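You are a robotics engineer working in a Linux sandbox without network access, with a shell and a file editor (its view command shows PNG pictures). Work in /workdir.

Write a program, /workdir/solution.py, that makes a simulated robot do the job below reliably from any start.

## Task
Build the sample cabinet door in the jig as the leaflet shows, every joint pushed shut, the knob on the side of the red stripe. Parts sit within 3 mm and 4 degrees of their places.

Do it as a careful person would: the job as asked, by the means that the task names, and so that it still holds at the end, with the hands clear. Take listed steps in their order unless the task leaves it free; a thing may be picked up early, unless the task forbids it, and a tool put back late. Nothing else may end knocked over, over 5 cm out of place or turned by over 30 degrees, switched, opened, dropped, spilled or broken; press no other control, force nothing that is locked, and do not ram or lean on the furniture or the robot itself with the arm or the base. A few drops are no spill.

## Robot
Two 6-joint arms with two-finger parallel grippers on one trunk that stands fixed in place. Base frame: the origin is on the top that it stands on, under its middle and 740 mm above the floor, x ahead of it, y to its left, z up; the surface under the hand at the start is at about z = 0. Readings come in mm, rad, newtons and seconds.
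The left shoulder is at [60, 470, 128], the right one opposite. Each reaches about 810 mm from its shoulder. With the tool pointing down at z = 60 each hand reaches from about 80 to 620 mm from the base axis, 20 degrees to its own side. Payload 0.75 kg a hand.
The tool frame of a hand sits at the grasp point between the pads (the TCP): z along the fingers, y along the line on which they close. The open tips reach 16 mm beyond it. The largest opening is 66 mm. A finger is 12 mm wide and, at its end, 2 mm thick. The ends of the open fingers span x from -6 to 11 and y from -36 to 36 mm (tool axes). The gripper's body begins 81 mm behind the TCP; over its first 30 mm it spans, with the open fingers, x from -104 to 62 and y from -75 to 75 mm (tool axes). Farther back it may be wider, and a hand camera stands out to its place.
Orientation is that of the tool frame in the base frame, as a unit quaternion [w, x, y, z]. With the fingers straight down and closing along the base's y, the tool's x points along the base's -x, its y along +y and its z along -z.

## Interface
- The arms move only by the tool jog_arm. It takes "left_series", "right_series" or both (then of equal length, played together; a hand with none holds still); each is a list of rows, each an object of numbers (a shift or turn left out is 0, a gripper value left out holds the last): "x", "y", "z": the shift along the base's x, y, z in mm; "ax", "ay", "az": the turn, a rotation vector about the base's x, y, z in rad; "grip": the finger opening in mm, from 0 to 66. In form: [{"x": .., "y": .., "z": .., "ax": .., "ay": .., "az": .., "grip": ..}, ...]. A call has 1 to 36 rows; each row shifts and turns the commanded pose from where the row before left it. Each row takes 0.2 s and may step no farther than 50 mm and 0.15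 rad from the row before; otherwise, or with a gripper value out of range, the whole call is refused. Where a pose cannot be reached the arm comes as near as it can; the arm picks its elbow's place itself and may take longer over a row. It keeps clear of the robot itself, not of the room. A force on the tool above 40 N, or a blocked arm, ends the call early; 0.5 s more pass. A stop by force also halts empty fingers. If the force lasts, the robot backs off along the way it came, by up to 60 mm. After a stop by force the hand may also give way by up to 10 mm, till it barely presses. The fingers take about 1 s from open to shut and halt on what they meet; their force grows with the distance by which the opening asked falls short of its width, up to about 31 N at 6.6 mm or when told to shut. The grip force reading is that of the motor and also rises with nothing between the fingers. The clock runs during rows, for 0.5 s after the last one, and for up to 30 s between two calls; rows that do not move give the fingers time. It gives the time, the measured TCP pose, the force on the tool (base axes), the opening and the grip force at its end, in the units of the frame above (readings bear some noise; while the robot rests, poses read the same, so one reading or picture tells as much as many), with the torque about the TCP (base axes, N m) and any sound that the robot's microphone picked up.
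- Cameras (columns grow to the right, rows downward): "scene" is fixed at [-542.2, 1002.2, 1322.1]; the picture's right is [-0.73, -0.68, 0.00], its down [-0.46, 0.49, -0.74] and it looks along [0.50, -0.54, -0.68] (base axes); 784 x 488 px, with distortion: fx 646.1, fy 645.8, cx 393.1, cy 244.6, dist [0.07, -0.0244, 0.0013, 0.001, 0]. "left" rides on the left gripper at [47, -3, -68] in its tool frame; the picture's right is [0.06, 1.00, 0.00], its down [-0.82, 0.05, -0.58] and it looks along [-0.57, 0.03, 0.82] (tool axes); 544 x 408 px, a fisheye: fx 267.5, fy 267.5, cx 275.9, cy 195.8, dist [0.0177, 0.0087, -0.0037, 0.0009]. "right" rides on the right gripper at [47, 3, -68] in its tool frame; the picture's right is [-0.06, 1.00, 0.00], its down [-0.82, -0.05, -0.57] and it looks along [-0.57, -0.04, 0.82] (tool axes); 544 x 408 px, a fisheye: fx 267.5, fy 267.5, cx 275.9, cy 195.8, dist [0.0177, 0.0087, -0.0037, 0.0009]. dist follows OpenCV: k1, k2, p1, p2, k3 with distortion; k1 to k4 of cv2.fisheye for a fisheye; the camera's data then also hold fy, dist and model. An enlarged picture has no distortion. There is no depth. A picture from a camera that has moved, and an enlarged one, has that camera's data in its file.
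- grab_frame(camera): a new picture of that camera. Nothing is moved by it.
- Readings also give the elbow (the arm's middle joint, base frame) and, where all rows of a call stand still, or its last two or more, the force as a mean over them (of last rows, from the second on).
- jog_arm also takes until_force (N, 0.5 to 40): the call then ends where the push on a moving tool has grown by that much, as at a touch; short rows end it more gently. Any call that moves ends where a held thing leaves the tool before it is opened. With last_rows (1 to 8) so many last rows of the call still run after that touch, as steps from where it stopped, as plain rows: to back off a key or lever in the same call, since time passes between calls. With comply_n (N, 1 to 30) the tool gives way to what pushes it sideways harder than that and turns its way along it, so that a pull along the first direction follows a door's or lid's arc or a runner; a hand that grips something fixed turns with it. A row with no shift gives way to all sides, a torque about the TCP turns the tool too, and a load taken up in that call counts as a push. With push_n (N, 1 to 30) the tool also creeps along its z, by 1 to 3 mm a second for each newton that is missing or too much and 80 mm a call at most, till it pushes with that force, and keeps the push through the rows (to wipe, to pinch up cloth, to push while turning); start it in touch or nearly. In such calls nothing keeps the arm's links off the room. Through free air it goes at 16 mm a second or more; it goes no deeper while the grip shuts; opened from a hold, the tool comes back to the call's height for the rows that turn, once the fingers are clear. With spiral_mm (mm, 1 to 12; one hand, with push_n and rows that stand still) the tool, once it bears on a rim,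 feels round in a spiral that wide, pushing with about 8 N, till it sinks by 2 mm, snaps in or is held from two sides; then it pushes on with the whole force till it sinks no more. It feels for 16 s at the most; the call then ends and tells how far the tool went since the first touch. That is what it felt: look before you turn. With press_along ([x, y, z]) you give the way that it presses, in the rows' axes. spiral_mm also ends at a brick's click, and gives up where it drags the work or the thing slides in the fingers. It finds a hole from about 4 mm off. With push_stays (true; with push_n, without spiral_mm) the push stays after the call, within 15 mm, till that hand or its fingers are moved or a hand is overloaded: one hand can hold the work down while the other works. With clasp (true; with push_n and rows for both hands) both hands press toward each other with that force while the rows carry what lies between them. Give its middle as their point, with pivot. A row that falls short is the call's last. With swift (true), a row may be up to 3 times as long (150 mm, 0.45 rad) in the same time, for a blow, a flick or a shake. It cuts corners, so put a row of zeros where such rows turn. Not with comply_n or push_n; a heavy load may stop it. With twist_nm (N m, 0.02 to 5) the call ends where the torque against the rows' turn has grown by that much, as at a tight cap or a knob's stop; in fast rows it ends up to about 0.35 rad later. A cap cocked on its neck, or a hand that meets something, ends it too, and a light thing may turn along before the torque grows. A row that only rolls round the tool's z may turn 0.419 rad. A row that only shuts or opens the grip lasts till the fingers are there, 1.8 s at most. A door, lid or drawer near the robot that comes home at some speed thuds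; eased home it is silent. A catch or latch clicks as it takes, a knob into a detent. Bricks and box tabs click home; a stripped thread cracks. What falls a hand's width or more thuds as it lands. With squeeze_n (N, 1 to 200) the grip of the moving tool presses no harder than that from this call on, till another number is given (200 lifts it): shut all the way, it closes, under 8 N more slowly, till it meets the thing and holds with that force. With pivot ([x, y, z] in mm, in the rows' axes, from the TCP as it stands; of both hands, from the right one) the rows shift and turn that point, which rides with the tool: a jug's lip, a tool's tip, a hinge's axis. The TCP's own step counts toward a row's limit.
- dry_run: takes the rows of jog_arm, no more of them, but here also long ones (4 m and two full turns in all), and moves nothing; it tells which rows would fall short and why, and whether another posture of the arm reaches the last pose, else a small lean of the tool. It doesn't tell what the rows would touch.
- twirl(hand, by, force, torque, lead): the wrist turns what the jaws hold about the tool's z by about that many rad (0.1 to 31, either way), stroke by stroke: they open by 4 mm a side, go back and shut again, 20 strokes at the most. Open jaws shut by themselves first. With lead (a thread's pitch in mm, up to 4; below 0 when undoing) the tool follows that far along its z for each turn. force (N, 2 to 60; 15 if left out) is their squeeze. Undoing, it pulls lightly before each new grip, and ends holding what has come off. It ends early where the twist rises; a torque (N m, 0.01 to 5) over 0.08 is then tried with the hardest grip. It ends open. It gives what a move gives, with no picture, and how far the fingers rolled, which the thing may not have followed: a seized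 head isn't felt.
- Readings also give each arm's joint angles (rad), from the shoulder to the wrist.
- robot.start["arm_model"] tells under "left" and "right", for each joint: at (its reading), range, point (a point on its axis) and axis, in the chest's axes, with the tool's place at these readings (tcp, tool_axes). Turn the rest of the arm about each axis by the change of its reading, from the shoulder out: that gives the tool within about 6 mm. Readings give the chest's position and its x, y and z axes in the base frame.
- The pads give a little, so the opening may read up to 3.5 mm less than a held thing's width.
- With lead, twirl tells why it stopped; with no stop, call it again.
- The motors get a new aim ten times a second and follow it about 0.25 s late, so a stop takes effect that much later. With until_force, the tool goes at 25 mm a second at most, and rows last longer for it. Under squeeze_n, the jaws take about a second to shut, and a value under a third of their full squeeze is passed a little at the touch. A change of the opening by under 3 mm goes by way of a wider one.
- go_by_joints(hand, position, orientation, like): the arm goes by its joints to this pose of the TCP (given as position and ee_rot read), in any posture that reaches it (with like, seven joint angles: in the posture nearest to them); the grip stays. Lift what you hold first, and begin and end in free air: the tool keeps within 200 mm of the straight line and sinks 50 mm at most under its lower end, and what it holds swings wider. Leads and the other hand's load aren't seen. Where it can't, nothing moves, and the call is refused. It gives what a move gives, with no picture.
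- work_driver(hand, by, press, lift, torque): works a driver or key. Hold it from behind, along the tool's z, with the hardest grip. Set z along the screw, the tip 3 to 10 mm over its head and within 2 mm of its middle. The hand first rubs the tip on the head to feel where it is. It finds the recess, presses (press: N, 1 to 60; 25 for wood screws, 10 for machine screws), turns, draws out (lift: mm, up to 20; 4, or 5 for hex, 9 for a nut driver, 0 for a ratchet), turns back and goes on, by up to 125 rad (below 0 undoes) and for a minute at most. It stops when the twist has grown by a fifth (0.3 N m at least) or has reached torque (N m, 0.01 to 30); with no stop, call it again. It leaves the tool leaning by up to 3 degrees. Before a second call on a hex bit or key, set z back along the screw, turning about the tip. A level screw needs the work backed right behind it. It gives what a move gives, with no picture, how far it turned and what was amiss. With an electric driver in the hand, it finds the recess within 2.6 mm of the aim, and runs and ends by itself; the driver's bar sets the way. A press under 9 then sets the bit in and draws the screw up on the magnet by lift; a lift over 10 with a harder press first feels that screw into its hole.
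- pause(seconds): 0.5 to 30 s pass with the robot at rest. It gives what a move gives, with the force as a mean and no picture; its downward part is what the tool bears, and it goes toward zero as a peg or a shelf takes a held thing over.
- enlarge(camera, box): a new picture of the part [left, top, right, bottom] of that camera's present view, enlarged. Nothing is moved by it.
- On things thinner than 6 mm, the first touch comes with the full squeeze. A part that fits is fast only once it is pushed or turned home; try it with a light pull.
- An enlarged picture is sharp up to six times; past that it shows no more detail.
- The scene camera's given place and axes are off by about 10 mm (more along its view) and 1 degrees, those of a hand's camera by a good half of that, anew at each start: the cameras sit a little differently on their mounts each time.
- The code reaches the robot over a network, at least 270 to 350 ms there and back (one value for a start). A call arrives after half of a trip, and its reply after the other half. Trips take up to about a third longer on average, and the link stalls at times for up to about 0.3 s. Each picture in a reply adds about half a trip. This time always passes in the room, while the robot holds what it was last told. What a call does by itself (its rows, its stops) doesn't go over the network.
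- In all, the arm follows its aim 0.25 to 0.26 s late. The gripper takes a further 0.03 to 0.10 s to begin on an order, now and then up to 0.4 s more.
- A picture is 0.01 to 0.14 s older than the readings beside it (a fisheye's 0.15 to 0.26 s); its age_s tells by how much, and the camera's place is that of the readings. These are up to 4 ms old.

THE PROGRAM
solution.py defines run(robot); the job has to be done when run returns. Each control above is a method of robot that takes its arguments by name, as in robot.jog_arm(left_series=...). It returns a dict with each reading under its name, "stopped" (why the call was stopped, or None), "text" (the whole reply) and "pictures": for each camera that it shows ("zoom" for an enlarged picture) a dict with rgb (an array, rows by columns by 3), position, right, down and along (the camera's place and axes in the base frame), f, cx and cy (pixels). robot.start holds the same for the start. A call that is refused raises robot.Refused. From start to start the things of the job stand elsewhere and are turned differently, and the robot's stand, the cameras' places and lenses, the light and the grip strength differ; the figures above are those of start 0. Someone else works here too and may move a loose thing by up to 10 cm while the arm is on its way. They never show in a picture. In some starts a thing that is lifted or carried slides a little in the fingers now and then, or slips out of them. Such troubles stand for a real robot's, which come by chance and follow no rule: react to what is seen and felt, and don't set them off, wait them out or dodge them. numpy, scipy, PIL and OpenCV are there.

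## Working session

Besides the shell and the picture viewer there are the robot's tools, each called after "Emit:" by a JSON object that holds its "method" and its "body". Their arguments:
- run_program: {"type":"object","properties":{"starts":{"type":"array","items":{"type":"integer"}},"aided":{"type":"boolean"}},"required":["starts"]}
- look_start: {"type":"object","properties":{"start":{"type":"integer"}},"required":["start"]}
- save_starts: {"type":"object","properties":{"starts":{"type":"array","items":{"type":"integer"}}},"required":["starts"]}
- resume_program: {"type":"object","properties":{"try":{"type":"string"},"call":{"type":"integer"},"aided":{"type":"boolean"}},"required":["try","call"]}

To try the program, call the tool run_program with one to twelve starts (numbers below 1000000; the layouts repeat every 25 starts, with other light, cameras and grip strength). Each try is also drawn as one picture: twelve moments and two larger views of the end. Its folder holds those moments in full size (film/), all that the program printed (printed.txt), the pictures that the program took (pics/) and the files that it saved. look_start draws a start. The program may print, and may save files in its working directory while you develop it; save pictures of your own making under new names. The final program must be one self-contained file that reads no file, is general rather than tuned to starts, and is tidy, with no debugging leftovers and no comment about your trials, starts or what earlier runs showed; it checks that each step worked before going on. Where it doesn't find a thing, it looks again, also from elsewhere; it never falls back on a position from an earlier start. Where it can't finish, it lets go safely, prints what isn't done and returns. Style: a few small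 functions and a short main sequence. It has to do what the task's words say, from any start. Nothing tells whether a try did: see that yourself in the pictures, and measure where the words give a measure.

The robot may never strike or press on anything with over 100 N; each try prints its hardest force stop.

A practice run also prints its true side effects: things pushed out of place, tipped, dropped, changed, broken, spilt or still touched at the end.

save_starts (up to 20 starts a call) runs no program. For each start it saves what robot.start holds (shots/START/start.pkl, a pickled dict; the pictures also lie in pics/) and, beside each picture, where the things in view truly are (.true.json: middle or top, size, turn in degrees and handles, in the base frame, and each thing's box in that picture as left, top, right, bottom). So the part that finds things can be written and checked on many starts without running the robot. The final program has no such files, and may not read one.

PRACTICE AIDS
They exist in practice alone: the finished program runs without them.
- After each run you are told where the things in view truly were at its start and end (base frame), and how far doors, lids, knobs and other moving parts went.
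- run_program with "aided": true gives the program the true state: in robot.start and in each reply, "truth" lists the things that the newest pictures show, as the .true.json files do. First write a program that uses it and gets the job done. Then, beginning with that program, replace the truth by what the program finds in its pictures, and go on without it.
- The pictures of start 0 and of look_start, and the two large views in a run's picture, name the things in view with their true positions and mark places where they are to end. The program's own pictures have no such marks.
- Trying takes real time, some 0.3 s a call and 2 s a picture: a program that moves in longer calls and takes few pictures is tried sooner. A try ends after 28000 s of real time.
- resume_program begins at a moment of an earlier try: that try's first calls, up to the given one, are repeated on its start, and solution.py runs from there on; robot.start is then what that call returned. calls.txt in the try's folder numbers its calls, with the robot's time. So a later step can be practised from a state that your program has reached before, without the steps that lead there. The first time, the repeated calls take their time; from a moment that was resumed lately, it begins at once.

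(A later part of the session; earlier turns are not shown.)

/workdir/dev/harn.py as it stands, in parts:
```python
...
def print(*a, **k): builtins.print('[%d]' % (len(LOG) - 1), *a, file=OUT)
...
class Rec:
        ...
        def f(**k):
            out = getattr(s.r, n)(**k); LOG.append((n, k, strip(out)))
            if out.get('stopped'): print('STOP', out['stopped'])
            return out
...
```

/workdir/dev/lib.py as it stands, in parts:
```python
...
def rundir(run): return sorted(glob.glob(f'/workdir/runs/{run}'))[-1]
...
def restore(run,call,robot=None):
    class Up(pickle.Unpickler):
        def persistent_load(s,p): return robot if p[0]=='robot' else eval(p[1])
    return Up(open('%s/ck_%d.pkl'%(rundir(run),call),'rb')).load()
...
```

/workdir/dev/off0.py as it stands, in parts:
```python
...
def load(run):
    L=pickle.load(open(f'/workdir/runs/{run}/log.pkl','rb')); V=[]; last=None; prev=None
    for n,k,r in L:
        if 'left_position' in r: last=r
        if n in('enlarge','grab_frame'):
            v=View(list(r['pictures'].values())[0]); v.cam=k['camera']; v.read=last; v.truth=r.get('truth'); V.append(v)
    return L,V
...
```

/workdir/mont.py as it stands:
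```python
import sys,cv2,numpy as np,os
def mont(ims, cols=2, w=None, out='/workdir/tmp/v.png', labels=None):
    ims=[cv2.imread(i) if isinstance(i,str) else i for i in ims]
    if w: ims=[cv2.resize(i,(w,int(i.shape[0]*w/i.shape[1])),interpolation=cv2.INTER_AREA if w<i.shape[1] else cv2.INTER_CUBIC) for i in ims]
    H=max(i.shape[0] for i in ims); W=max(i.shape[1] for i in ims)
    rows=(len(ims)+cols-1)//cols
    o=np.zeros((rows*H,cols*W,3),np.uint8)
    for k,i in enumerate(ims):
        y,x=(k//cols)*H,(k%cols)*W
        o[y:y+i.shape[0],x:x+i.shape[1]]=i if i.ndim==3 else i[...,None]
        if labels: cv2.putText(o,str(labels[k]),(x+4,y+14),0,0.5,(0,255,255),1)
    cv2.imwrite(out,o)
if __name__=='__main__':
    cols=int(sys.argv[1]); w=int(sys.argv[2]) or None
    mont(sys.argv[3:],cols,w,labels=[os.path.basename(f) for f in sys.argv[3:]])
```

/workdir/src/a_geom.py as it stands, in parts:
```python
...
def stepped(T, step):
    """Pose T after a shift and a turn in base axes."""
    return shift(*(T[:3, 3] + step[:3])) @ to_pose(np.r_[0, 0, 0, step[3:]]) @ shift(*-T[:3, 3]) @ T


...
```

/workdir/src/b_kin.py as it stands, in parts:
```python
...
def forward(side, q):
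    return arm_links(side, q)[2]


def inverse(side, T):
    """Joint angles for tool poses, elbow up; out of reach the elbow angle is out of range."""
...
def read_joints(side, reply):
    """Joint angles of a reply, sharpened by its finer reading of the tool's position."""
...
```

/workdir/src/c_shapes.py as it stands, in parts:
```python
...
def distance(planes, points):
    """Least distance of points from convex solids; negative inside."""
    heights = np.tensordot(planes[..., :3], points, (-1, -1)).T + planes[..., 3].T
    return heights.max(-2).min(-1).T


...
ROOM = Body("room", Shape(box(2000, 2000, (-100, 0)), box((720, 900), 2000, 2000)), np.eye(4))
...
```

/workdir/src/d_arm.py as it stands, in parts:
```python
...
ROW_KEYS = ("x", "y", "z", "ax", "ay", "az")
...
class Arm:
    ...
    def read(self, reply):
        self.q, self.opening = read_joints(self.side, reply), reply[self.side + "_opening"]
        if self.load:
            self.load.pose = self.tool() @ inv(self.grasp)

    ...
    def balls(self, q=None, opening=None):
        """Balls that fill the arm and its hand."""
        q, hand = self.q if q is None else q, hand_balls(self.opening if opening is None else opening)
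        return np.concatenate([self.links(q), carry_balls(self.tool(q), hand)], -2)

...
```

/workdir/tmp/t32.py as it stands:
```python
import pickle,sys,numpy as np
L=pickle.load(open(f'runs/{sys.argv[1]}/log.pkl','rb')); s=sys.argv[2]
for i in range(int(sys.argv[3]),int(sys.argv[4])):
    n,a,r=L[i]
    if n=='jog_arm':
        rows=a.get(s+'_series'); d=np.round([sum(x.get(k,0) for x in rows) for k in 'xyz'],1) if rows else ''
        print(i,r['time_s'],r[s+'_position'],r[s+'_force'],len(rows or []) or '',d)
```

Emit:
{"method": "run_program", "body": {"starts": [100,101,102,103,104,105,106,107,108,109,110,111], "aided": true}}

```text
start 100: the program ran to its end; ended at 1736 s after 844 calls; force stops 0; side effects: none; picture: runs/016_start100/film.png
truly, at the start (base frame, mm): plain stile middle [397.0, 73.0, 20.0], turned -96.0 degrees; knob stile middle [219.0, 100.0, 20.0], turned -94.0 degrees; end rail middle [104.0, 180.0, 10.0], turned -177.0 degrees; end rail middle [377.0, 357.0, 27.0], turned -140.0 degrees; middle rail middle [479.0, 205.0, 10.0], turned -14.0 degrees; door panel middle [309.0, -170.0, 72.0], turned -108.0 degrees; door panel middle [395.0, -198.0, 72.0], turned -108.0 degrees; rail holder middle [325.0, 420.0, 12.0], turned -90.0 degrees; panel holder middle [354.0, -185.0, 13.0], turned -108.0 degrees; door leaflet middle [614.0, 130.0, 133.0], turned -90.0 degrees; seedling plug middle [305.0, -389.0, 33.0], turned 10.0 degrees; dome middle [385.0, -389.0, 18.0], turned 180.0 degrees; plant basket middle [225.0, -389.0, 25.0], turned -90.0 degrees
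truly, at the end (base frame, mm): plain stile middle [310.0, 130.0, 32.0], turned -90.0 degrees; knob stile middle [300.0, 131.0, 192.0], turned -90.0 degrees; end rail middle [309.0, 261.0, 112.0], turned -90.0 degrees; end rail middle [309.0, 1.0, 112.0], turned 90.0 degrees; middle rail middle [309.0, 131.0, 112.0], turned 90.0 degrees; door panel middle [309.0, 66.0, 112.0], turned 90.0 degrees; door panel middle [309.0, 196.0, 112.0], turned -90.0 degrees; seedling plug middle [305.0, -389.0, 33.0], turned 10.0 degrees; seedling plug middle [305.0, -472.0, 33.0], turned -40.0 degrees; plant basket middle [225.0, -389.0, 25.0], turned -90.0 degrees; rail holder middle [325.0, 420.0, 12.0], turned -90.0 degrees; dome middle [385.0, -389.0, 18.0], turned 180.0 degrees; plant basket middle [225.0, -472.0, 25.0], turned -90.0 degrees; dome middle [385.0, -472.0, 18.0], turned 180.0 degrees; seedling plug middle [305.0, -555.0, 33.0], turned -90.0 degrees; plant basket middle [225.0, -555.0, 25.0], turned -90.0 degrees

start 101: the program ran to its end; ended at 2040 s after 936 calls; force stops 1, the hardest at 49 N; side effects: none; picture: runs/016_start101/film.png
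truly, at the start (base frame, mm): plain stile middle [428.0, -82.0, 20.0], turned -91.0 degrees; knob stile middle [106.0, -168.0, 20.0], turned 161.0 degrees; end rail middle [155.0, 82.0, 10.0], turned 44.0 degrees; end rail middle [483.0, 189.0, 10.0], turned 179.0 degrees; middle rail middle [377.0, 168.0, 10.0], turned -93.0 degrees; door panel middle [361.0, -354.0, 72.0], turned -89.0 degrees; door panel middle [451.0, -353.0, 72.0], turned -89.0 degrees; rail holder middle [325.0, 270.0, 12.0], turned -90.0 degrees; door leaflet middle [607.0, 36.0, 133.0], turned -88.0 degrees; panel holder middle [408.0, -354.0, 13.0], turned -89.0 degrees; seedling plug middle [305.0, -539.0, 33.0], turned 10.0 degrees; dome middle [385.0, -539.0, 18.0], turned 180.0 degrees; plant basket middle [225.0, -539.0, 25.0], turned -90.0 degrees
truly, at the end (base frame, mm): plain stile middle [310.0, -20.0, 32.0], turned 90.0 degrees; knob stile middle [300.0, -20.0, 192.0], turned -90.0 degrees; end rail middle [309.0, 110.0, 112.0], turned -90.0 degrees; end rail middle [220.0, -114.0, 22.0], turned 87.0 degrees; middle rail middle [192.0, 62.0, 10.0], turned 57.0 degrees; door panel middle [310.0, -90.0, 112.0], turned -90.0 degrees; door panel middle [309.0, 45.0, 112.0], turned -90.0 degrees; seedling plug middle [305.0, -539.0, 33.0], turned 10.0 degrees; panel holder middle [406.0, -354.0, 13.0], turned -89.0 degrees; plant basket middle [225.0, -539.0, 25.0], turned -90.0 degrees; rail holder middle [325.0, 270.0, 12.0], turned -90.0 degrees; dome middle [385.0, -539.0, 18.0], turned 180.0 degrees; seedling plug middle [305.0, -622.0, 33.0], turned -40.0 degrees; plant basket middle [225.0, -622.0, 25.0], turned -90.0 degrees; dome middle [385.0, -622.0, 18.0], turned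 180.0 degrees

start 102: the program ran to its end; ended at 1534 s after 681 calls; force stops 0; side effects: none; picture: runs/016_start102/film.png
truly, at the start (base frame, mm): plain stile middle [393.0, -56.0, 20.0], turned -84.0 degrees; knob stile middle [113.0, -8.0, 20.0], turned 101.0 degrees; end rail middle [144.0, 330.0, 10.0], turned 132.0 degrees; end rail middle [411.0, 166.0, 10.0], turned -116.0 degrees; middle rail middle [456.0, -64.0, 10.0], turned 177.0 degrees; door panel middle [145.0, -302.0, 72.0], turned -90.0 degrees; door panel middle [235.0, -303.0, 72.0], turned -90.0 degrees; rail holder middle [325.0, 270.0, 12.0], turned -90.0 degrees; panel holder middle [192.0, -303.0, 13.0], turned -90.0 degrees; door leaflet middle [614.0, -20.0, 133.0], turned -90.0 degrees
truly, at the end (base frame, mm): plain stile middle [310.0, -20.0, 32.0], turned 90.0 degrees; knob stile middle [300.0, -19.0, 192.0], turned -90.0 degrees; end rail middle [309.0, 111.0, 112.0], turned -90.0 degrees; end rail middle [310.0, -150.0, 112.0], turned 90.0 degrees; middle rail middle [310.0, -20.0, 112.0], turned 91.0 degrees; door panel middle [310.0, 46.0, 112.0], turned -90.0 degrees; door panel middle [310.0, -85.0, 112.0], turned 90.0 degrees; seedling plug middle [305.0, -539.0, 33.0], turned 10.0 degrees; plant basket middle [225.0, -539.0, 25.0], turned -90.0 degrees; panel holder middle [192.0, -303.0, 13.0], turned -90.0 degrees; dome middle [385.0, -539.0, 18.0], turned 180.0 degrees; rail holder middle [325.0, 270.0, 12.0], turned -90.0 degrees; seedling plug middle [305.0, -622.0, 33.0], turned -40.0 degrees; plant basket middle [225.0, -622.0, 25.0], turned -90.0 degrees; dome middle [385.0, -622.0, 18.0], turned 180.0 degrees

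start 103: the program ran to its end; ended at 2628 s after 1183 calls; force stops 1, the hardest at 53 N; side effects: sd rail b is still touched; picture: runs/016_start103/film.png
truly, at the start (base frame, mm): plain stile middle [432.0, -149.0, 20.0], turned 78.0 degrees; knob stile middle [181.0, 1.0, 20.0], turned 72.0 degrees; end rail middle [188.0, 188.0, 10.0], turned 65.0 degrees; end rail middle [443.0, 98.0, 10.0], turned 72.0 degrees; middle rail middle [391.0, 200.0, 10.0], turned -86.0 degrees; door panel middle [182.0, -250.0, 72.0], turned -127.0 degrees; door panel middle [254.0, -304.0, 72.0], turned -127.0 degrees; rail holder middle [325.0, 270.0, 12.0], turned -90.0 degrees; panel holder middle [219.0, -278.0, 13.0], turned -127.0 degrees; door leaflet middle [614.0, -20.0, 133.0], turned -90.0 degrees; seedling plug middle [305.0, -539.0, 33.0], turned 10.0 degrees; plant basket middle [225.0, -539.0, 25.0], turned -90.0 degrees; dome middle [385.0, -539.0, 18.0], turned 180.0 degrees
truly, at the end (base frame, mm): plain stile middle [310.0, -21.0, 32.0], turned 90.0 degrees; knob stile middle [181.0, 1.0, 20.0], turned 72.0 degrees; end rail middle [310.0, 109.0, 112.0], turned -90.0 degrees; end rail middle [379.0, 70.0, 280.0], turned -83.0 degrees; middle rail middle [347.0, -251.0, 21.0], turned -150.0 degrees; door panel middle [182.0, -250.0, 72.0], turned -127.0 degrees; door panel middle [447.0, -266.0, 67.0], turned 90.0 degrees; door leaflet middle [615.0, -20.0, 133.0], turned -90.0 degrees; rail holder middle [325.0, 270.0, 12.0], turned -90.0 degrees
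Failed('the middle rail is not where it was')

start 104: the program ran to its end; ended at 1416 s after 652 calls; force stops 0; side effects: none; picture: runs/016_start104/film.png
truly, at the start (base frame, mm): plain stile middle [348.0, 36.0, 20.0], turned -88.0 degrees; knob stile middle [139.0, -162.0, 20.0], turned 79.0 degrees; end rail middle [69.0, 143.0, 10.0], turned 136.0 degrees; end rail middle [427.0, 116.0, 10.0], turned 7.0 degrees; middle rail middle [294.0, 447.0, 10.0], turned -172.0 degrees; door panel middle [244.0, -290.0, 72.0], turned -100.0 degrees; door panel middle [333.0, -305.0, 72.0], turned -100.0 degrees; dome middle [335.0, -539.0, 18.0], turned 180.0 degrees; rail holder middle [271.0, 289.0, 12.0], turned -86.0 degrees; seedling plug middle [255.0, -539.0, 33.0], turned 10.0 degrees; dome middle [335.0, -622.0, 18.0], turned 180.0 degrees; seedling plug middle [255.0, -622.0, 33.0], turned -40.0 degrees; panel holder middle [291.0, -298.0, 13.0], turned -100.0 degrees; plant basket middle [183.0, -543.0, 25.0], turned -90.0 degrees; dome middle [335.0, -705.0, 18.0], turned 180.0 degrees; plant basket middle [175.0, -622.0, 25.0], turned -90.0 degrees
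truly, at the end (base frame, mm): plain stile middle [260.0, -21.0, 32.0], turned -90.0 degrees; knob stile middle [250.0, -21.0, 192.0], turned -90.0 degrees; end rail middle [259.0, 109.0, 112.0], turned -90.0 degrees; end rail middle [259.0, -151.0, 112.0], turned 90.0 degrees; middle rail middle [259.0, -21.0, 112.0], turned 90.0 degrees; door panel middle [259.0, 43.0, 112.0], turned -90.0 degrees; door panel middle [259.0, -87.0, 112.0], turned -90.0 degrees; seedling plug middle [255.0, -539.0, 33.0], turned 10.0 degrees; rail holder middle [271.0, 289.0, 12.0], turned -86.0 degrees; panel holder middle [290.0, -298.0, 13.0], turned -100.0 degrees; dome middle [335.0, -539.0, 18.0], turned 180.0 degrees; plant basket middle [183.0, -543.0, 25.0], turned -90.0 degrees; seedling plug middle [255.0, -622.0, 33.0], turned -40.0 degrees; dome middle [335.0, -622.0, 18.0], turned 180.0 degrees; plant basket middle [175.0, -622.0, 25.0], turned -90.0 degrees

start 105: the program ran to its end; ended at 1600 s after 749 calls; force stops 0; side effects: sd panel0 is still touched; picture: runs/016_start105/film.png
truly, at the start (base frame, mm): plain stile middle [391.0, 4.0, 20.0], turned 94.0 degrees; knob stile middle [227.0, 86.0, 20.0], turned -89.0 degrees; end rail middle [111.0, 48.0, 10.0], turned -153.0 degrees; end rail middle [457.0, 176.0, 10.0], turned -3.0 degrees; middle rail middle [292.0, 438.0, 10.0], turned 118.0 degrees; door panel middle [221.0, -286.0, 72.0], turned -119.0 degrees; door panel middle [300.0, -330.0, 72.0], turned -119.0 degrees; rail holder middle [325.0, 320.0, 12.0], turned -90.0 degrees; panel holder middle [262.0, -309.0, 13.0], turned -119.0 degrees; door leaflet middle [620.0, 34.0, 133.0], turned -90.0 degrees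; seedling plug middle [305.0, -489.0, 33.0], turned 10.0 degrees; dome middle [385.0, -489.0, 18.0], turned 180.0 degrees; plant basket middle [225.0, -489.0, 25.0], turned -90.0 degrees
truly, at the end (base frame, mm): plain stile middle [310.0, 29.0, 32.0], turned -90.0 degrees; knob stile middle [445.0, 533.0, 20.0], turned 135.0 degrees; end rail middle [310.0, 159.0, 112.0], turned -90.0 degrees; end rail middle [309.0, -101.0, 112.0], turned 90.0 degrees; middle rail middle [310.0, 29.0, 112.0], turned -90.0 degrees; door panel middle [275.0, 30.0, 422.0], turned 177.0 degrees; door panel middle [310.0, -37.0, 112.0], turned -90.0 degrees
Failed('the fingers were held back at the panel')

start 106: the program ran to its end; ended at 1622 s after 714 calls; force stops 0; side effects: sd panel0 is still touched; picture: runs/016_start106/film.png
truly, at the start (base frame, mm): plain stile middle [423.0, 93.0, 20.0], turned -106.0 degrees; knob stile middle [150.0, 207.0, 20.0], turned -67.0 degrees; end rail middle [388.0, 327.0, 10.0], turned -90.0 degrees; end rail middle [526.0, 465.0, 10.0], turned -3.0 degrees; middle rail middle [415.0, 281.0, 12.0], turned 85.0 degrees; door panel middle [263.0, -157.0, 72.0], turned -121.0 degrees; door panel middle [340.0, -203.0, 72.0], turned -121.0 degrees; panel holder middle [303.0, -181.0, 13.0], turned -121.0 degrees; rail holder middle [325.0, 420.0, 12.0], turned -90.0 degrees; door leaflet middle [620.0, 130.0, 133.0], turned -90.0 degrees; seedling plug middle [305.0, -389.0, 33.0], turned 10.0 degrees; dome middle [385.0, -389.0, 18.0], turned 180.0 degrees; plant basket middle [225.0, -389.0, 25.0], turned -90.0 degrees
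truly, at the end (base frame, mm): plain stile middle [310.0, 129.0, 32.0], turned 90.0 degrees; knob stile middle [150.0, 207.0, 20.0], turned -67.0 degrees; end rail middle [310.0, 259.0, 112.0], turned -90.0 degrees; end rail middle [310.0, -1.0, 112.0], turned 89.0 degrees; middle rail middle [310.0, 129.0, 112.0], turned 90.0 degrees; door panel middle [331.0, 100.0, 411.0], turned -160.0 degrees; door panel middle [310.0, 193.0, 112.0], turned -90.0 degrees; door leaflet middle [620.0, 130.0, 133.0], turned -90.0 degrees
Failed('the fingers did not meet the panel')

start 107: the program ran to its end; ended at 1213 s after 525 calls; force stops 0; side effects: none; picture: runs/016_start107/film.png
truly, at the start (base frame, mm): plain stile middle [383.0, -16.0, 20.0], turned -88.0 degrees; knob stile middle [151.0, -121.0, 20.0], turned -82.0 degrees; end rail middle [222.0, 100.0, 10.0], turned -12.0 degrees; end rail middle [467.0, 131.0, 10.0], turned -178.0 degrees; middle rail middle [432.0, 39.0, 10.0], turned 15.0 degrees; door panel middle [265.0, -355.0, 72.0], turned -83.0 degrees; door panel middle [355.0, -345.0, 72.0], turned -83.0 degrees; rail holder middle [299.0, 239.0, 12.0], turned -81.0 degrees; panel holder middle [312.0, -350.0, 13.0], turned -83.0 degrees; door leaflet middle [620.0, -66.0, 133.0], turned -90.0 degrees
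truly, at the end (base frame, mm): plain stile middle [310.0, -70.0, 32.0], turned 90.0 degrees; knob stile middle [151.0, -121.0, 20.0], turned -82.0 degrees; end rail middle [310.0, 60.0, 112.0], turned -90.0 degrees; end rail middle [311.0, -199.0, 112.0], turned 90.0 degrees; middle rail middle [311.0, -70.0, 112.0], turned -89.0 degrees; door panel middle [265.0, -355.0, 72.0], turned -83.0 degrees; door panel middle [355.0, -345.0, 72.0], turned -83.0 degrees; rail holder middle [299.0, 239.0, 12.0], turned -81.0 degrees; panel holder middle [312.0, -350.0, 13.0], turned -83.0 degrees; door leaflet middle [620.0, -66.0, 133.0], turned -90.0 degrees; seedling plug middle [305.0, -589.0, 33.0], turned 10.0 degrees; plant basket middle [225.0, -589.0, 25.0], turned -90.0 degrees; dome middle [385.0, -589.0, 18.0], turned 180.0 degrees
Failed('no free way for the left arm')

start 108: the program ran to its end; ended at 1762 s after 807 calls; force stops 0; side effects: none; picture: runs/016_start108/film.png
truly, at the start (base frame, mm): plain stile middle [409.0, -72.0, 20.0], turned -91.0 degrees; knob stile middle [148.0, 42.0, 20.0], turned 78.0 degrees; end rail middle [252.0, 408.0, 10.0], turned 42.0 degrees; end rail middle [472.0, -62.0, 10.0], turned -171.0 degrees; middle rail middle [447.0, 118.0, 10.0], turned 50.0 degrees; door panel middle [227.0, -389.0, 72.0], turned -67.0 degrees; door panel middle [309.0, -353.0, 72.0], turned -67.0 degrees; rail holder middle [325.0, 220.0, 12.0], turned -90.0 degrees; panel holder middle [270.0, -370.0, 13.0], turned -67.0 degrees; door leaflet middle [614.0, -70.0, 133.0], turned -90.0 degrees
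truly, at the end (base frame, mm): plain stile middle [310.0, -71.0, 32.0], turned -90.0 degrees; knob stile middle [300.0, -71.0, 192.0], turned -90.0 degrees; end rail middle [309.0, -201.0, 112.0], turned 90.0 degrees; end rail middle [309.0, 59.0, 112.0], turned -90.0 degrees; middle rail middle [309.0, -71.0, 112.0], turned 90.0 degrees; door panel middle [310.0, -7.0, 112.0], turned 90.0 degrees; door panel middle [310.0, -137.0, 112.0], turned 90.0 degrees; panel holder middle [269.0, -370.0, 13.0], turned -67.0 degrees; seedling plug middle [305.0, -589.0, 33.0], turned 10.0 degrees; rail holder middle [325.0, 220.0, 12.0], turned -90.0 degrees; plant basket middle [225.0, -589.0, 25.0], turned -90.0 degrees; dome middle [385.0, -589.0, 18.0], turned 180.0 degrees; seedling plug middle [305.0, -672.0, 33.0], turned -40.0 degrees

start 109: the program ran to its end; ended at 1717 s after 705 calls; force stops 0; side effects: sd panel0 is still touched; picture: runs/016_start109/film.png
truly, at the start (base frame, mm): plain stile middle [462.0, -88.0, 20.0], turned -86.0 degrees; knob stile middle [149.0, -123.0, 20.0], turned -94.0 degrees; end rail middle [601.0, 489.0, 10.0], turned -105.0 degrees; end rail middle [38.0, 149.0, 10.0], turned -174.0 degrees; middle rail middle [473.0, 431.0, 10.0], turned -82.0 degrees; door panel middle [231.0, -255.0, 72.0], turned -87.0 degrees; door panel middle [321.0, -251.0, 72.0], turned -87.0 degrees; rail holder middle [325.0, 320.0, 12.0], turned -90.0 degrees; panel holder middle [278.0, -253.0, 13.0], turned -87.0 degrees; door leaflet middle [616.0, 95.0, 133.0], turned -88.0 degrees
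truly, at the end (base frame, mm): plain stile middle [310.0, 30.0, 32.0], turned -90.0 degrees; knob stile middle [144.0, -121.0, 20.0], turned -96.0 degrees; end rail middle [309.0, 160.0, 112.0], turned -91.0 degrees; end rail middle [309.0, -101.0, 112.0], turned 90.0 degrees; middle rail middle [309.0, 30.0, 112.0], turned -91.0 degrees; door panel middle [309.0, 44.0, 347.0], turned -91.0 degrees; door panel middle [309.0, -37.0, 112.0], turned -90.0 degrees; door leaflet middle [616.0, 95.0, 133.0], turned -88.0 degrees; rail holder middle [325.0, 320.0, 12.0], turned -90.0 degrees; panel holder middle [248.0, -235.0, 13.0], turned -84.0 degrees
Failed('the panel is not where it should be')

start 110: the program ran to its end; ended at 2343 s after 944 calls; force stops 0; side effects: none; picture: runs/016_start110/film.png
truly, at the start (base frame, mm): plain stile middle [428.0, 59.0, 20.0], turned 80.0 degrees; knob stile middle [143.0, 17.0, 20.0], turned -105.0 degrees; end rail middle [209.0, 223.0, 20.0], turned -41.0 degrees; end rail middle [366.0, 105.0, 16.0], turned -1.0 degrees; middle rail middle [103.0, 279.0, 10.0], turned 1.0 degrees; door panel middle [296.0, -224.0, 72.0], turned -95.0 degrees; door panel middle [386.0, -232.0, 72.0], turned -95.0 degrees; rail holder middle [325.0, 320.0, 12.0], turned -90.0 degrees; panel holder middle [343.0, -228.0, 13.0], turned -95.0 degrees; door leaflet middle [600.0, 78.0, 133.0], turned -95.0 degrees
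truly, at the end (base frame, mm): plain stile middle [310.0, 30.0, 32.0], turned -90.0 degrees; knob stile middle [301.0, 31.0, 192.0], turned -90.0 degrees; end rail middle [310.0, -100.0, 112.0], turned 90.0 degrees; end rail middle [310.0, 161.0, 112.0], turned -90.0 degrees; middle rail middle [310.0, 30.0, 112.0], turned 90.0 degrees; door panel middle [310.0, 96.0, 112.0], turned -90.0 degrees; door panel middle [310.0, -35.0, 112.0], turned -90.0 degrees; seedling plug middle [305.0, -489.0, 33.0], turned 10.0 degrees; plant basket middle [225.0, -489.0, 25.0], turned -90.0 degrees; rail holder middle [325.0, 320.0, 12.0], turned -90.0 degrees; dome middle [385.0, -489.0, 18.0], turned 180.0 degrees; seedling plug middle [305.0, -572.0, 33.0], turned -40.0 degrees; plant basket middle [225.0, -572.0, 25.0], turned -90.0 degrees; panel holder middle [343.0, -228.0, 13.0], turned -95.0 degrees; dome middle [385.0, -572.0, 18.0], turned 180.0 degrees; seedling plug middle [305.0, -655.0, 33.0], turned -90.0 degrees

start 111: the program ran to its end; ended at 4888 s after 2622 calls; force stops 1, the hardest at 42 N; side effects: sd panel1 is still touched; picture: runs/016_start111/film.png
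truly, at the start (base frame, mm): plain stile middle [457.0, 7.0, 20.0], turned -99.0 degrees; knob stile middle [186.0, 26.0, 20.0], turned -98.0 degrees; end rail middle [517.0, 260.0, 10.0], turned -28.0 degrees; end rail middle [26.0, 228.0, 10.0], turned -53.0 degrees; middle rail middle [233.0, 227.0, 10.0], turned 98.0 degrees; door panel middle [214.0, -287.0, 72.0], turned -123.0 degrees; door panel middle [290.0, -335.0, 72.0], turned -123.0 degrees; rail holder middle [325.0, 320.0, 12.0], turned -90.0 degrees; panel holder middle [254.0, -312.0, 13.0], turned -123.0 degrees; door leaflet middle [605.0, -75.0, 133.0], turned -89.0 degrees; seedling plug middle [305.0, -489.0, 33.0], turned 10.0 degrees; dome middle [385.0, -489.0, 18.0], turned 180.0 degrees; plant basket middle [225.0, -489.0, 25.0], turned -90.0 degrees
truly, at the end (base frame, mm): plain stile middle [310.0, 30.0, 32.0], turned -90.0 degrees; knob stile middle [186.0, 26.0, 20.0], turned -98.0 degrees; end rail middle [233.0, -84.0, 52.0], turned 90.0 degrees; end rail middle [309.0, 160.0, 112.0], turned -90.0 degrees; middle rail middle [308.0, 56.0, 72.0], turned 178.0 degrees; door panel middle [307.0, 95.0, 276.0], turned -89.0 degrees; rail holder middle [325.0, 320.0, 12.0], turned -90.0 degrees; door leaflet middle [605.0, -75.0, 133.0], turned -89.0 degrees; panel holder middle [254.0, -312.0, 13.0], turned -123.0 degrees
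Failed('the panel does not go into its joint')
```

```bash
cd /workdir; for s in 100 101 102 103 104 105 106 107 108 109 110 111; do echo "== $s"; grep -E "Trouble|STOP|END|put aside|stiles|rails \[" runs/016_start$s/out.txt | cut -c1-210; done
```

```text
== 100
[55] stiles [[[0.03, 1.24, -0.37, -0.05], [0.04, 0.04, 0.33, 0.33]], [[-0.04, -0.12, -0.29, -0.0], [0.66, 0.66, 0.33, 0.33]]]
[68] rails [[1.1, 0.69], [0.84, 0.07], [0.88, 0.01]]
[68] put aside knob stile
[209] Trouble: no grip suits the plain stile.
[844] END sim 1735.7 cpu 97 MB 366 pics 171
== 101
[55] stiles [[[0.89, 0.02, -0.04, 0.05], [0.01, 0.01, 0.33, 0.33]], [[0.0, -0.03, 0.01, -0.03], [0.66, 0.66, 0.33, 0.33]]]
[68] rails [[0.33, 0.8], [0.08, 1.15], [0.76, 0.04]]
[534] STOP stopped in row 24 (left hand): the force on the tool passed its limit at 49 N (the readings are from after the stop); the commanded pose is now the measured one
[534] Trouble: stopped in row 24 (left hand): the force on the tool passed its limit at 49 N (the readings are from after the stop); the commanded pose is now the measured one.
[583] stiles [[[0.92, 0.02, -0.05, 0.04], [0.01, 0.01, 0.33, 0.33]]]
[583] rails []
[936] END sim 2040.0 cpu 102 MB 366 pics 190
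== 102
[56] stiles [[[0.79, -0.05, -0.08, -0.05], [0.01, 0.01, 0.33, 0.33]], [[-0.01, -0.17, -0.08, -0.08], [0.66, 0.66, 0.33, 0.33]]]
[69] rails [[0.96, 0.15], [0.96, 0.58], [0.5, 0.07]]
[681] END sim 1533.8 cpu 93 MB 366 pics 153
== 103
[55] stiles [[[1.16, 0.08, -0.03, -0.0], [0.01, 0.01, 0.33, 0.33]], [[-0.03, 0.01, -0.0, -0.01], [0.66, 0.66, 0.33, 0.33]]]
[67] rails [[0.11, 1.02], [0.07, 1.13], [0.69, 0.9]]
[67] put aside middle rail
[591] Trouble: the panel does not sit in its place.
[638] stiles [[[1.11, 0.02, 0.07, 0.02], [0.01, 0.01, 0.33, 0.33]]]
[638] rails []
[736] Trouble: the panel is not where it should be.
[783] stiles [[[1.11, 0.02, 0.06, 0.04], [0.01, 0.01, 0.33, 0.33]]]
[788] rails [[0.93, 0.83]]
[788] put aside panel
[1052] STOP stopped in row 24 (left hand): the force on the tool passed its limit at 53 N (the readings are from after the stop); the commanded pose is now the measured one
[1052] Trouble: stopped in row 24 (left hand): the force on the tool passed its limit at 53 N (the readings are from after the stop); the commanded pose is now the measured one.
[1099] stiles [[[1.17, 0.04, 0.07, 0.04], [0.01, 0.01, 0.33, 0.33]]]
[1101] rails [[0.33, 1.63]]
[1101] put aside panel
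[1165] Trouble: the middle rail is not where it was.
[1171] Trouble: the middle rail is not where it was.
[1177] Trouble: the middle rail is not where it was.
[1183] Trouble: the middle rail is not where it was.
[1183] END sim 2626.9 cpu 135 MB 366 pics 260
== 104
[55] stiles [[[1.3, 0.04, -0.03, -0.08], [0.01, 0.01, 0.33, 0.33]], [[0.04, -0.2, 0.08, -0.1], [0.66, 0.66, 0.33, 0.33]]]
[70] rails [[0.11, 0.83], [0.82, 1.26], [0.91, 0.1]]
[652] END sim 1415.9 cpu 89 MB 366 pics 138
== 105
[55] stiles [[[-0.02, 1.09, -0.05, 0.01], [0.02, 0.02, 0.33, 0.33]], [[0.02, -0.15, -0.03, 0.01], [0.66, 0.66, 0.33, 0.33]]]
[67] rails [[0.53, 0.08], [0.15, 0.72], [0.51, 1.24]]
[67] put aside knob stile
[694] Trouble: the panel is not where it was.
[702] Trouble: the panel is not where it was.
[708] Trouble: the panel is not where it was.
[716] Trouble: the panel is not where it was.
[727] Trouble: the panel is not where it was.
[733] Trouble: the panel is not where it was.
[749] Trouble: the fingers were held back at the panel.
[749] END sim 1599.9 cpu 90 MB 366 pics 157
== 106
[55] stiles [[[-0.02, 1.01, 0.02, -0.12], [0.01, 0.01, 0.33, 0.33]], [[-0.02, 0.05, -0.35, -0.01], [0.66, 0.66, 0.33, 0.33]]]
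[68] rails [[0.12, 0.94], [0.09, 0.8], [0.65, 0.33]]
[135] Trouble: the end rail is not where it was.
[182] stiles [[[1.01, -0.01, -0.12, 0.0], [0.01, 0.01, 0.33, 0.33]]]
[195] rails [[0.06, 0.33], [0.33, 0.71], [0.13, 0.85]]
[231] Trouble: the fingers did not meet the end rail.
[302] put aside middle rail
[628] Trouble: the fingers did not meet the panel.
[637] Trouble: the panel is not where it was.
[661] Trouble: the fingers did not meet the panel.
[687] Trouble: the fingers did not meet the panel.
[714] Trouble: the fingers did not meet the panel.
[714] END sim 1621.7 cpu 99 MB 366 pics 154
== 107
[55] stiles [[[-0.11, 0.97, -0.09, -0.02], [0.01, 0.01, 0.33, 0.33]], [[0.75, -0.28, -0.83, -0.04], [0.66, 0.66, 0.33, 0.33]]]
[68] rails [[0.17, 0.57], [1.25, 0.12], [0.86, 1.64]]
[495] Trouble: no free way for the left arm.
[500] Trouble: no free way for the left arm.
[505] Trouble: no free way for the left arm.
[510] Trouble: no free way for the left arm.
[515] Trouble: no free way for the left arm.
[520] Trouble: no free way for the left arm.
[525] Trouble: no free way for the left arm.
[525] END sim 1212.6 cpu 84 MB 366 pics 118
== 108
[56] stiles [[[1.17, 0.06, 0.0, 0.05], [0.01, 0.01, 0.33, 0.33]], [[-0.03, -0.07, -0.03, -0.02], [0.66, 0.66, 0.33, 0.33]]]
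[68] rails [[0.76, 0.81], [0.6, 0.09], [0.15, 0.98]]
[184] Trouble: no grip suits the plain stile.
[807] END sim 1761.4 cpu 87 MB 366 pics 161
== 109
[55] stiles [[[0.04, 1.01, -0.01, -0.12], [0.01, 0.01, 0.33, 0.33]], [[0.05, -0.23, -0.02, -0.02], [0.66, 0.66, 0.33, 0.33]]]
[70] rails [[0.33, 0.09], [1.08, 0.17], [1.39, 1.05]]
[161] Trouble: the end rail is not where it was.
[208] stiles [[[1.07, 0.07, -0.12, 0.0], [0.01, 0.01, 0.33, 0.33]]]
[224] rails [[0.97, 0.11], [1.6, 1.1], [0.97, 0.19]]
[641] Trouble: the panel is not where it should be.
[654] Trouble: the panel is not where it should be.
[666] Trouble: the panel is not where it should be.
[679] Trouble: the panel is not where it should be.
[692] Trouble: the panel is not where it should be.
[705] Trouble: the panel is not where it should be.
[705] END sim 1715.4 cpu 125 MB 366 pics 181
== 110
[55] stiles [[[0.02, 1.03, -0.01, -0.12], [0.01, 0.01, 0.33, 0.33]], [[-0.03, 0.1, -0.11, -0.07], [0.66, 0.66, 0.33, 0.33]]]
[67] rails [[0.72, 0.93], [0.33, 0.01], [0.33, 0.71]]
[67] Trouble: there is no room to grip the end rail.
[115] stiles [[[1.03, 0.0, -0.12, -0.01], [0.01, 0.01, 0.33, 0.33]], [[-0.03, 0.07, -0.12, -0.08], [0.66, 0.66, 0.33, 0.33]]]
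[127] rails [[0.33, 0.01], [0.72, 1.04], [0.33, 0.68]]
[127] Trouble: there is no room to grip the end rail.
[175] stiles [[[0.03, 1.05, -0.01, -0.12], [0.01, 0.01, 0.33, 0.33]], [[-0.02, 0.09, -0.12, -0.07], [0.66, 0.66, 0.33, 0.33]]]
[186] rails [[1.08, 0.73], [0.33, 0.01], [0.68, 0.33]]
[186] Trouble: there is no room to grip the end rail.
[234] stiles [[[1.04, 0.01, -0.11, -0.01], [0.01, 0.01, 0.33, 0.33]], [[-0.02, 0.09, -0.12, -0.06], [0.66, 0.66, 0.33, 0.33]]]
[245] rails [[1.06, 0.72], [0.33, 0.01], [0.32, 0.75]]
[944] END sim 2343.1 cpu 158 MB 366 pics 248
== 111
[55] stiles [[[-0.1, 1.28, -0.09, 0.0], [0.01, 0.01, 0.33, 0.33]], [[0.05, -0.01, -0.06, -0.07], [0.66, 0.66, 0.33, 0.33]]]
[70] rails [[0.03, 0.91], [0.33, 0.83], [0.05, 0.68]]
[521] STOP stopped in row 21 (left hand): the force on the tool passed its limit at 42 N (the readings are from after the stop); the commanded pose is now the measured one
[521] Trouble: stopped in row 21 (left hand): the force on the tool passed its limit at 42 N (the readings are from after the stop); the commanded pose is now the measured one.
[569] stiles [[[-0.01, 1.21, -0.05, -0.0], [0.01, 0.01, 0.33, 0.33]]]
[569] rails []
[901] Trouble: the panel does not go into its joint.
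[1215] Trouble: the panel does not go into its joint.
[1542] Trouble: the panel does not go into its joint.
[1866] Trouble: the panel does not go into its joint.
[2273] Trouble: the panel does not go into its joint.
[2622] Trouble: the panel does not go into its joint.
[2622] END sim 4887.4 cpu 182 MB 366 pics 497
```

```bash
cd /workdir && cat > dev/o.sh <<'E'
#!/bin/bash
# o.sh RUN from to : out.txt between calls
awk -v a=$2 -v b=$3 '{n=substr($1,2,length($1)-2)+0; if(n>=a&&n<=b) print}' /workdir/runs/$1/out.txt | grep -v "  reach" | sed 's/  */ /g; s/\[ /[/g' | cut -c1-170
E
chmod +x dev/o.sh; dev/o.sh 016_start101 470 600; echo; dev/o.sh 016_start111 470 575; python tmp/t32.py 016_start101 left 526 536;  python tmp/t32.py 016_start101 right 526 536
```

```text
[470] measure 0.71 [0.63 0.68 0.65 0.67 0.59] [-1.9 0.4 2. -0.1 0.2 -0.2] [-1.6 0.7 163.9 0. 0.1 -0.5]
[480] measure 0.72 [0.59 0.69 0.65 0.68 0.65] [0.3 0.3 -1.2 0. 0.1 0.1] [0.7 -0. 161.2 -0. 0.1 0.3]
[522] lowered [-1.7 1.3 -0.9 -0.3 -0.2 -0.3] [6. 6. 15.]
[524] pressed [-2.2 2.9 -0.8 -0.3 -0.2 -0.5] [9. 11. 0.]
[534] STOP stopped in row 24 (left hand): the force on the tool passed its limit at 49 N (the readings are from after the stop); the commanded pose is now the measured on
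[534] Trouble: stopped in row 24 (left hand): the force on the tool passed its limit at 49 N (the readings are from after the stop); the commanded pose is now the measure
[578] stands plain stile 0.61 3.0
[578] stands end rail 0.68 1.0
[578] stands end rail 0.62 1.2
[578] stands middle rail 0.64 0.9
[578] search stile 0.73 [103. -176. 20.]
[578] search panel 0.65 [452. -352. 71.]
[578] search panel 0.55 [309. -83. 112.]
[581] side stile 0.72
[583] side stile 0.73
[583] stiles [[[0.92, 0.02, -0.05, 0.04], [0.01, 0.01, 0.33, 0.33]]]
[583] rails []
[583] CK advance 583
[585] sight panel 0.74 [-0.5 0.3 -0.3 -0.1 0.1 0.1]
[588] sight panel 0.71 [-1.3 -0.1 -0.2 -0. 0.3 -0. ]

[509] lowered [1.3 -0.6 -0.5 0.4 0.2 0. ] [5. 4. 11.]
[511] pressed [1.4 -2.7 -0.8 0.4 0.5 0.6] [5. 10. -0.]
[521] STOP stopped in row 21 (left hand): the force on the tool passed its limit at 42 N (the readings are from after the stop); the commanded pose is now the measured on
[521] Trouble: stopped in row 21 (left hand): the force on the tool passed its limit at 42 N (the readings are from after the stop); the commanded pose is now the measure
[565] stands plain stile 0.59 1.7
[565] stands end rail 0.62 1.7
[565] stands end rail 0.64 2.6
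[565] stands middle rail 0.57 2.3
[565] search stile 0.73 [196. 26. 20.]
[565] search panel 0.67 [217. -285. 69.]
[565] search panel 0.6 [311. -34. 112.]
[567] side stile 0.64
[569] side stile 0.73
[569] stiles [[[-0.01, 1.21, -0.05, -0.0], [0.01, 0.01, 0.33, 0.33]]]
[569] rails []
[569] CK advance 569
[573] sight panel 0.55 [2.8 -1.3 -0.6 1.3 -0.5 0.6]
526 1155.6 [384.5, 82.6, 285.9] [0.2, 0.2, -0.8]  
527 1157.6 [384.5, 82.7, 285.9] [0.7, 0.5, -1.4]  
528 1163.3 [384.5, 82.7, 286.0] [0.2, 0.1, 1.0]  
529 1170.7 [420.5, 44.2, 142.6] [-0.7, 1.1, -1.9] 32 [  37.6  -40.4 -136.7]
532 1174.5 [483.1, 156.3, 264.5] [1.8, -1.1, -5.6] 26 [-24.8 120.8 218.3]
533 1180.4 [262.9, 205.4, 449.5] [0.2, -10.8, 7.7] 25 [-213.9   51.   165.7]
534 1186.0 [247.7, 26.5, 71.3] [-0.5, -11.8, -1.6] 25 [ 3.000e-01 -1.822e+02 -4.135e+02]
535 1187.2 [247.8, 26.8, 71.5] [-0.8, -11.4, -0.3] 2 [0. 0. 0.]
526 1155.6 [303.6, -116.0, 252.7] [-3.9, -3.2, -5.6] 11 [ -1.5 -24.   81.8]
527 1157.6 [303.4, -116.3, 253.0] [-2.0, -2.2, -3.0] 2 [0 0 0]
528 1163.3 [300.1, -398.1, 380.3] [3.7, 2.3, 4.4] 24 [  -4.7 -280.1  121.5]
529 1170.7 [300.0, -397.9, 380.1] [1.9, -0.2, 1.3]  
532 1174.5 [299.9, -397.8, 380.1] [1.5, -0.6, 2.0]  
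533 1180.4 [299.8, -397.7, 380.2] [1.8, -0.4, 0.7]  
534 1186.0 [299.9, -397.7, 380.3] [0.8, 0.4, 4.0]  
535 1187.2 [299.9, -397.7, 380.2] [0.6, -0.5, 4.1]  
```

View /workdir/runs/016_start101/film.png

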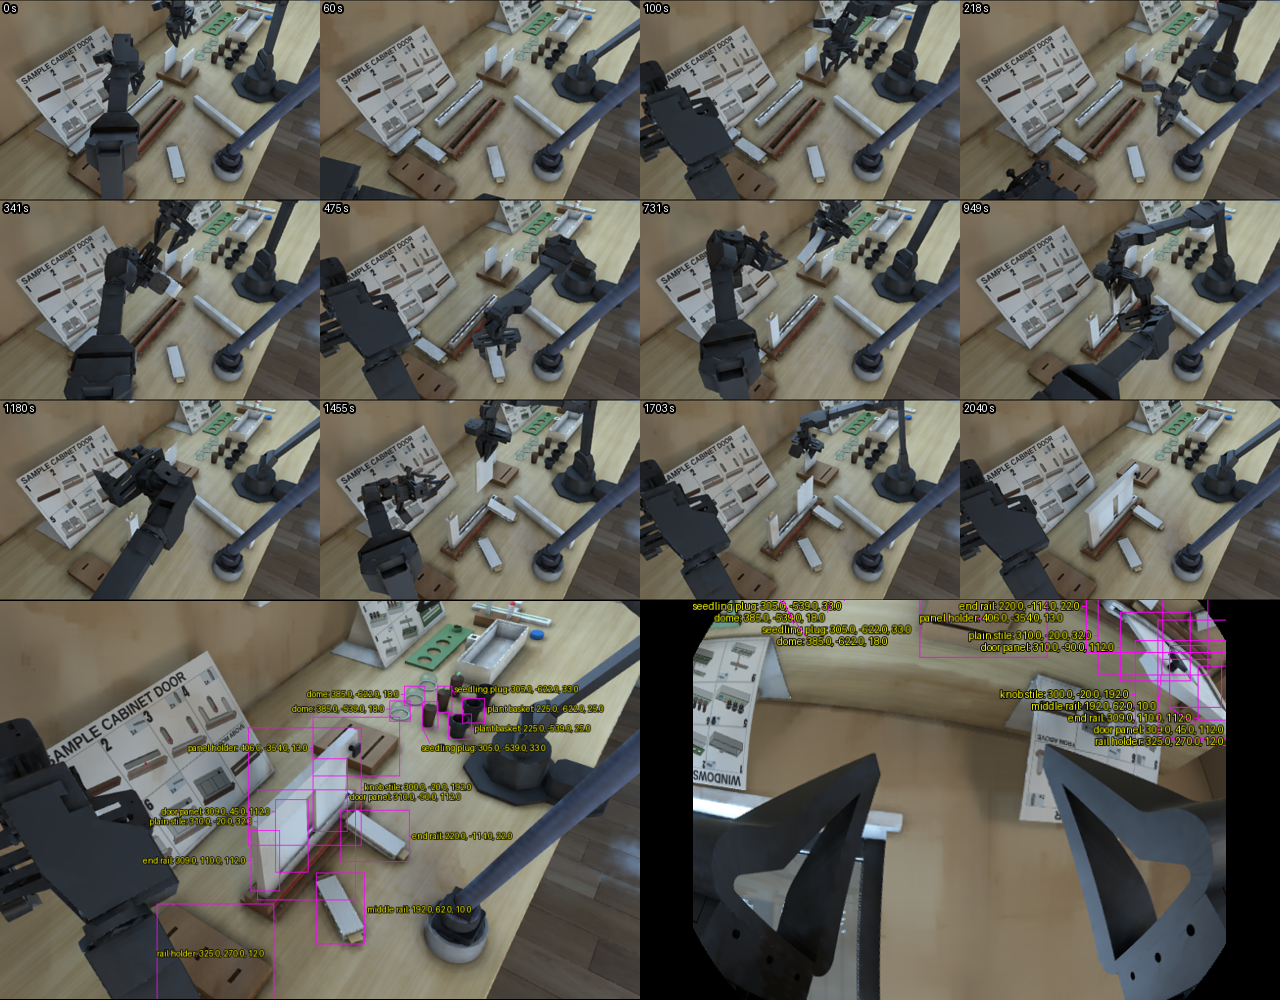

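```bash
cd /workdir && cat >> dev/lib.py <<'E'
def cks(run): return sorted(int(f.split('_')[-1][:-4]) for f in glob.glob(rundir(run)+'/ck_*.pkl'))
def cell_at(run,call):
    c=max(k for k in cks(run) if k<=call); st=restore(run,c); return st[0]
def gap_report(cell,arm,q,opening=None):
    B=arm.balls(q,opening); out=[]
    for b in [ROOM]+cell.bodies:
        g=distance(b.planes,B[:,:3])-B[:,3]; out.append((round(g.min()),b.name,int(g.argmin())))
    return sorted(out)[:3]
E
cat > tmp/t54.py <<'E'
exec(open('/workdir/dev/lib.py').read())
for run,call in (('016_start101',534),('016_start111',521),('016_start103',1052)):
    L=pickle.load(open(rundir(run)+'/log.pkl','rb')); cell=cell_at(run,call); arm=cell.arms[0]
    q0=read_joints('left',L[call-1][2]); q=read_joints('left',L[call][2]); rows=L[call][1]['left_series']; P=forward('left',q0); print(run,len(rows),'stop',q,gap_report(cell,arm,q,66),L[call][2]['left_force'])
    for i,r in enumerate(rows):
        P=stepped(P,np.array([r.get(k,0) for k in ROW_KEYS]))
        if i>12: print('  ',i+1,P[:3,3].round(),inverse('left',P),gap_report(cell,arm,inverse('left',P),66)[:2])
E
python tmp/t54.py
```

```text
016_start101 25 stop [-1.59  0.65  1.81  1.58  1.4   1.51] [(4, 'room', 37), (32, 'jig', 11), (37, 'middle rail', 20)] [-0.5, -11.8, -1.6]
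   14 [224.  59. 203.] [-1.65  0.28  1.9   1.5   1.45  1.58] [(60, 'end rail', 20), (68, 'middle rail', 21)]
   15 [226.  55. 176.] [-1.65  0.34  1.91  1.5   1.45  1.58] [(59, 'end rail', 20), (62, 'middle rail', 21)]
   16 [227.  54. 157.] [-1.65  0.38  1.91  1.49  1.44  1.58] [(57, 'end rail', 20), (59, 'middle rail', 21)]
   17 [227.  54. 151.] [-1.64  0.4   1.91  1.49  1.44  1.58] [(57, 'end rail', 20), (59, 'middle rail', 21)]
   18 [230.  50. 144.] [-1.64  0.43  1.89  1.5   1.44  1.56] [(54, 'end rail', 20), (55, 'middle rail', 21)]
   19 [238.  42. 123.] [-1.62  0.5   1.86  1.52  1.44  1.52] [(47, 'end rail', 20), (47, 'middle rail', 21)]
   20 [247.  34.  94.] [-1.59  0.6   1.82  1.54  1.43  1.46] [(21, 'room', 37), (38, 'jig', 11)]
   21 [256.  28.  62.] [-1.57  0.68  1.79  1.57  1.41  1.41] [(-10, 'room', 37), (24, 'jig', 9)]
   22 [262.  26.  37.] [-1.56  0.75  1.77  1.58  1.39  1.37] [(-34, 'room', 37), (5, 'jig', 9)]
   23 [264.  25.  27.] [-1.55  0.77  1.76  1.59  1.38  1.35] [(-44, 'room', 37), (3, 'jig', 9)]
   24 [264.  25.  27.] [-1.55  0.77  1.76  1.59  1.38  1.35] [(-44, 'room', 37), (3, 'jig', 9)]
   25 [263.  23.  36.] [-1.56  0.75  1.76  1.59  1.38  1.35] [(-36, 'room', 37), (4, 'jig', 9)]
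016_start111 25 stop [-1.11 -0.17  2.31  1.66  0.65  1.34] [(2, 'end rail', 17), (62, 'middle rail', 19), (87, 'plain stile', 37)] [4.9, -8.7, 1.0]
   14 [332. 166. 222.] [-1.1  -0.27  2.23  1.24  0.59  1.72] [(26, 'end rail', 9), (65, 'middle rail', 19)]
   15 [333. 169. 190.] [-1.12 -0.21  2.28  1.37  0.63  1.62] [(2, 'end rail', 15), (66, 'middle rail', 19)]
   16 [334. 174. 167.] [-1.13 -0.16  2.32  1.47  0.66  1.55] [(-6, 'end rail', 15), (69, 'middle rail', 19)]
   17 [335. 176. 157.] [-1.13 -0.13  2.34  1.51  0.67  1.53] [(-8, 'end rail', 16), (67, 'plain stile', 37)]
   18 [338. 173. 149.] [-1.13 -0.1   2.33  1.55  0.67  1.47] [(-9, 'end rail', 15), (59, 'plain stile', 37)]
   19 [346. 165. 129.] [-1.12 -0.01  2.33  1.66  0.68  1.33] [(-5, 'end rail', 17), (37, 'plain stile', 37)]
   20 [356. 158. 100.] [-1.1   0.1   2.32  1.8   0.69  1.17] [(-17, 'end rail', 35), (20, 'knob stile', 37)]
   21 [365. 153.  69.] [-1.08  0.21  2.3   1.92  0.7   1.02] [(-21, 'end rail', 35), (-2, 'jig', 37)]
   22 [372. 152.  44.] [-1.06  0.29  2.29  2.01  0.71  0.93] [(-20, 'end rail', 35), (-15, 'plain stile', 19)]
   23 [375. 152.  34.] [-1.05  0.33  2.28  2.05  0.71  0.89] [(-21, 'end rail', 36), (-19, 'plain stile', 19)]
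   24 [375. 152.  34.] [-1.05  0.33  2.28  2.05  0.71  0.89] [(-21, 'end rail', 36), (-19, 'plain stile', 19)]
   25 [374. 149.  42.] [-1.05  0.3   2.28  2.04  0.7   0.89] [(-20, 'end rail', 36), (-16, 'plain stile', 19)]
016_start103 26 stop [-0.81  0.42  1.5  -0.85  1.21  0.53] [(-13, 'end rail', 35), (12, 'middle rail', 28), (35, 'panel', 37)] [-6.7, 5.5, -2.4]
   14 [287.  25. 296.] [-0.75  0.32  1.22 -1.01  1.49  0.64] [(38, 'panel', 9), (77, 'middle rail', 10)]
   15 [288.  21. 272.] [-0.77  0.34  1.26 -0.99  1.46  0.63] [(33, 'panel', 37), (53, 'middle rail', 10)]
   16 [289.  18. 239.] [-0.78  0.37  1.31 -0.95  1.42  0.62] [(19, 'middle rail', 10), (28, 'end rail', 19)]
   17 [289.  17. 203.] [-0.79  0.39  1.36 -0.91  1.37  0.6 ] [(7, 'middle rail', 9), (21, 'end rail', 19)]
   18 [290.  19. 167.] [-0.8   0.42  1.41 -0.88  1.31  0.58] [(-3, 'end rail', 35), (12, 'middle rail', 9)]
   19 [290.  23. 137.] [-0.81  0.45  1.45 -0.84  1.27  0.55] [(-13, 'end rail', 35), (15, 'middle rail', 28)]
   20 [290.  27. 116.] [-0.81  0.46  1.48 -0.82  1.24  0.54] [(-22, 'end rail', 36), (8, 'middle rail', 28)]
   21 [290.  28. 109.] [-0.81  0.47  1.49 -0.81  1.22  0.53] [(-23, 'end rail', 36), (7, 'middle rail', 28)]
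   22 [291.  27.  97.] [-0.82  0.49  1.51 -0.82  1.2   0.56] [(-28, 'end rail', 36), (7, 'middle rail', 28)]
   23 [291.  27.  73.] [-0.82  0.52  1.53 -0.84  1.16  0.62] [(-29, 'end rail', 36), (-6, 'plain stile', 11)]
   24 [290.  28.  60.] [-0.81  0.54  1.55 -0.85  1.14  0.64] [(-29, 'end rail', 36), (-12, 'plain stile', 12)]
   25 [290.  28.  60.] [-0.81  0.54  1.55 -0.85  1.14  0.64] [(-29, 'end rail', 36), (-12, 'plain stile', 12)]
   26 [291.  27.  72.] [-0.81  0.52  1.55 -0.86  1.15  0.65] [(-28, 'end rail', 36), (-7, 'plain stile', 14)]
```

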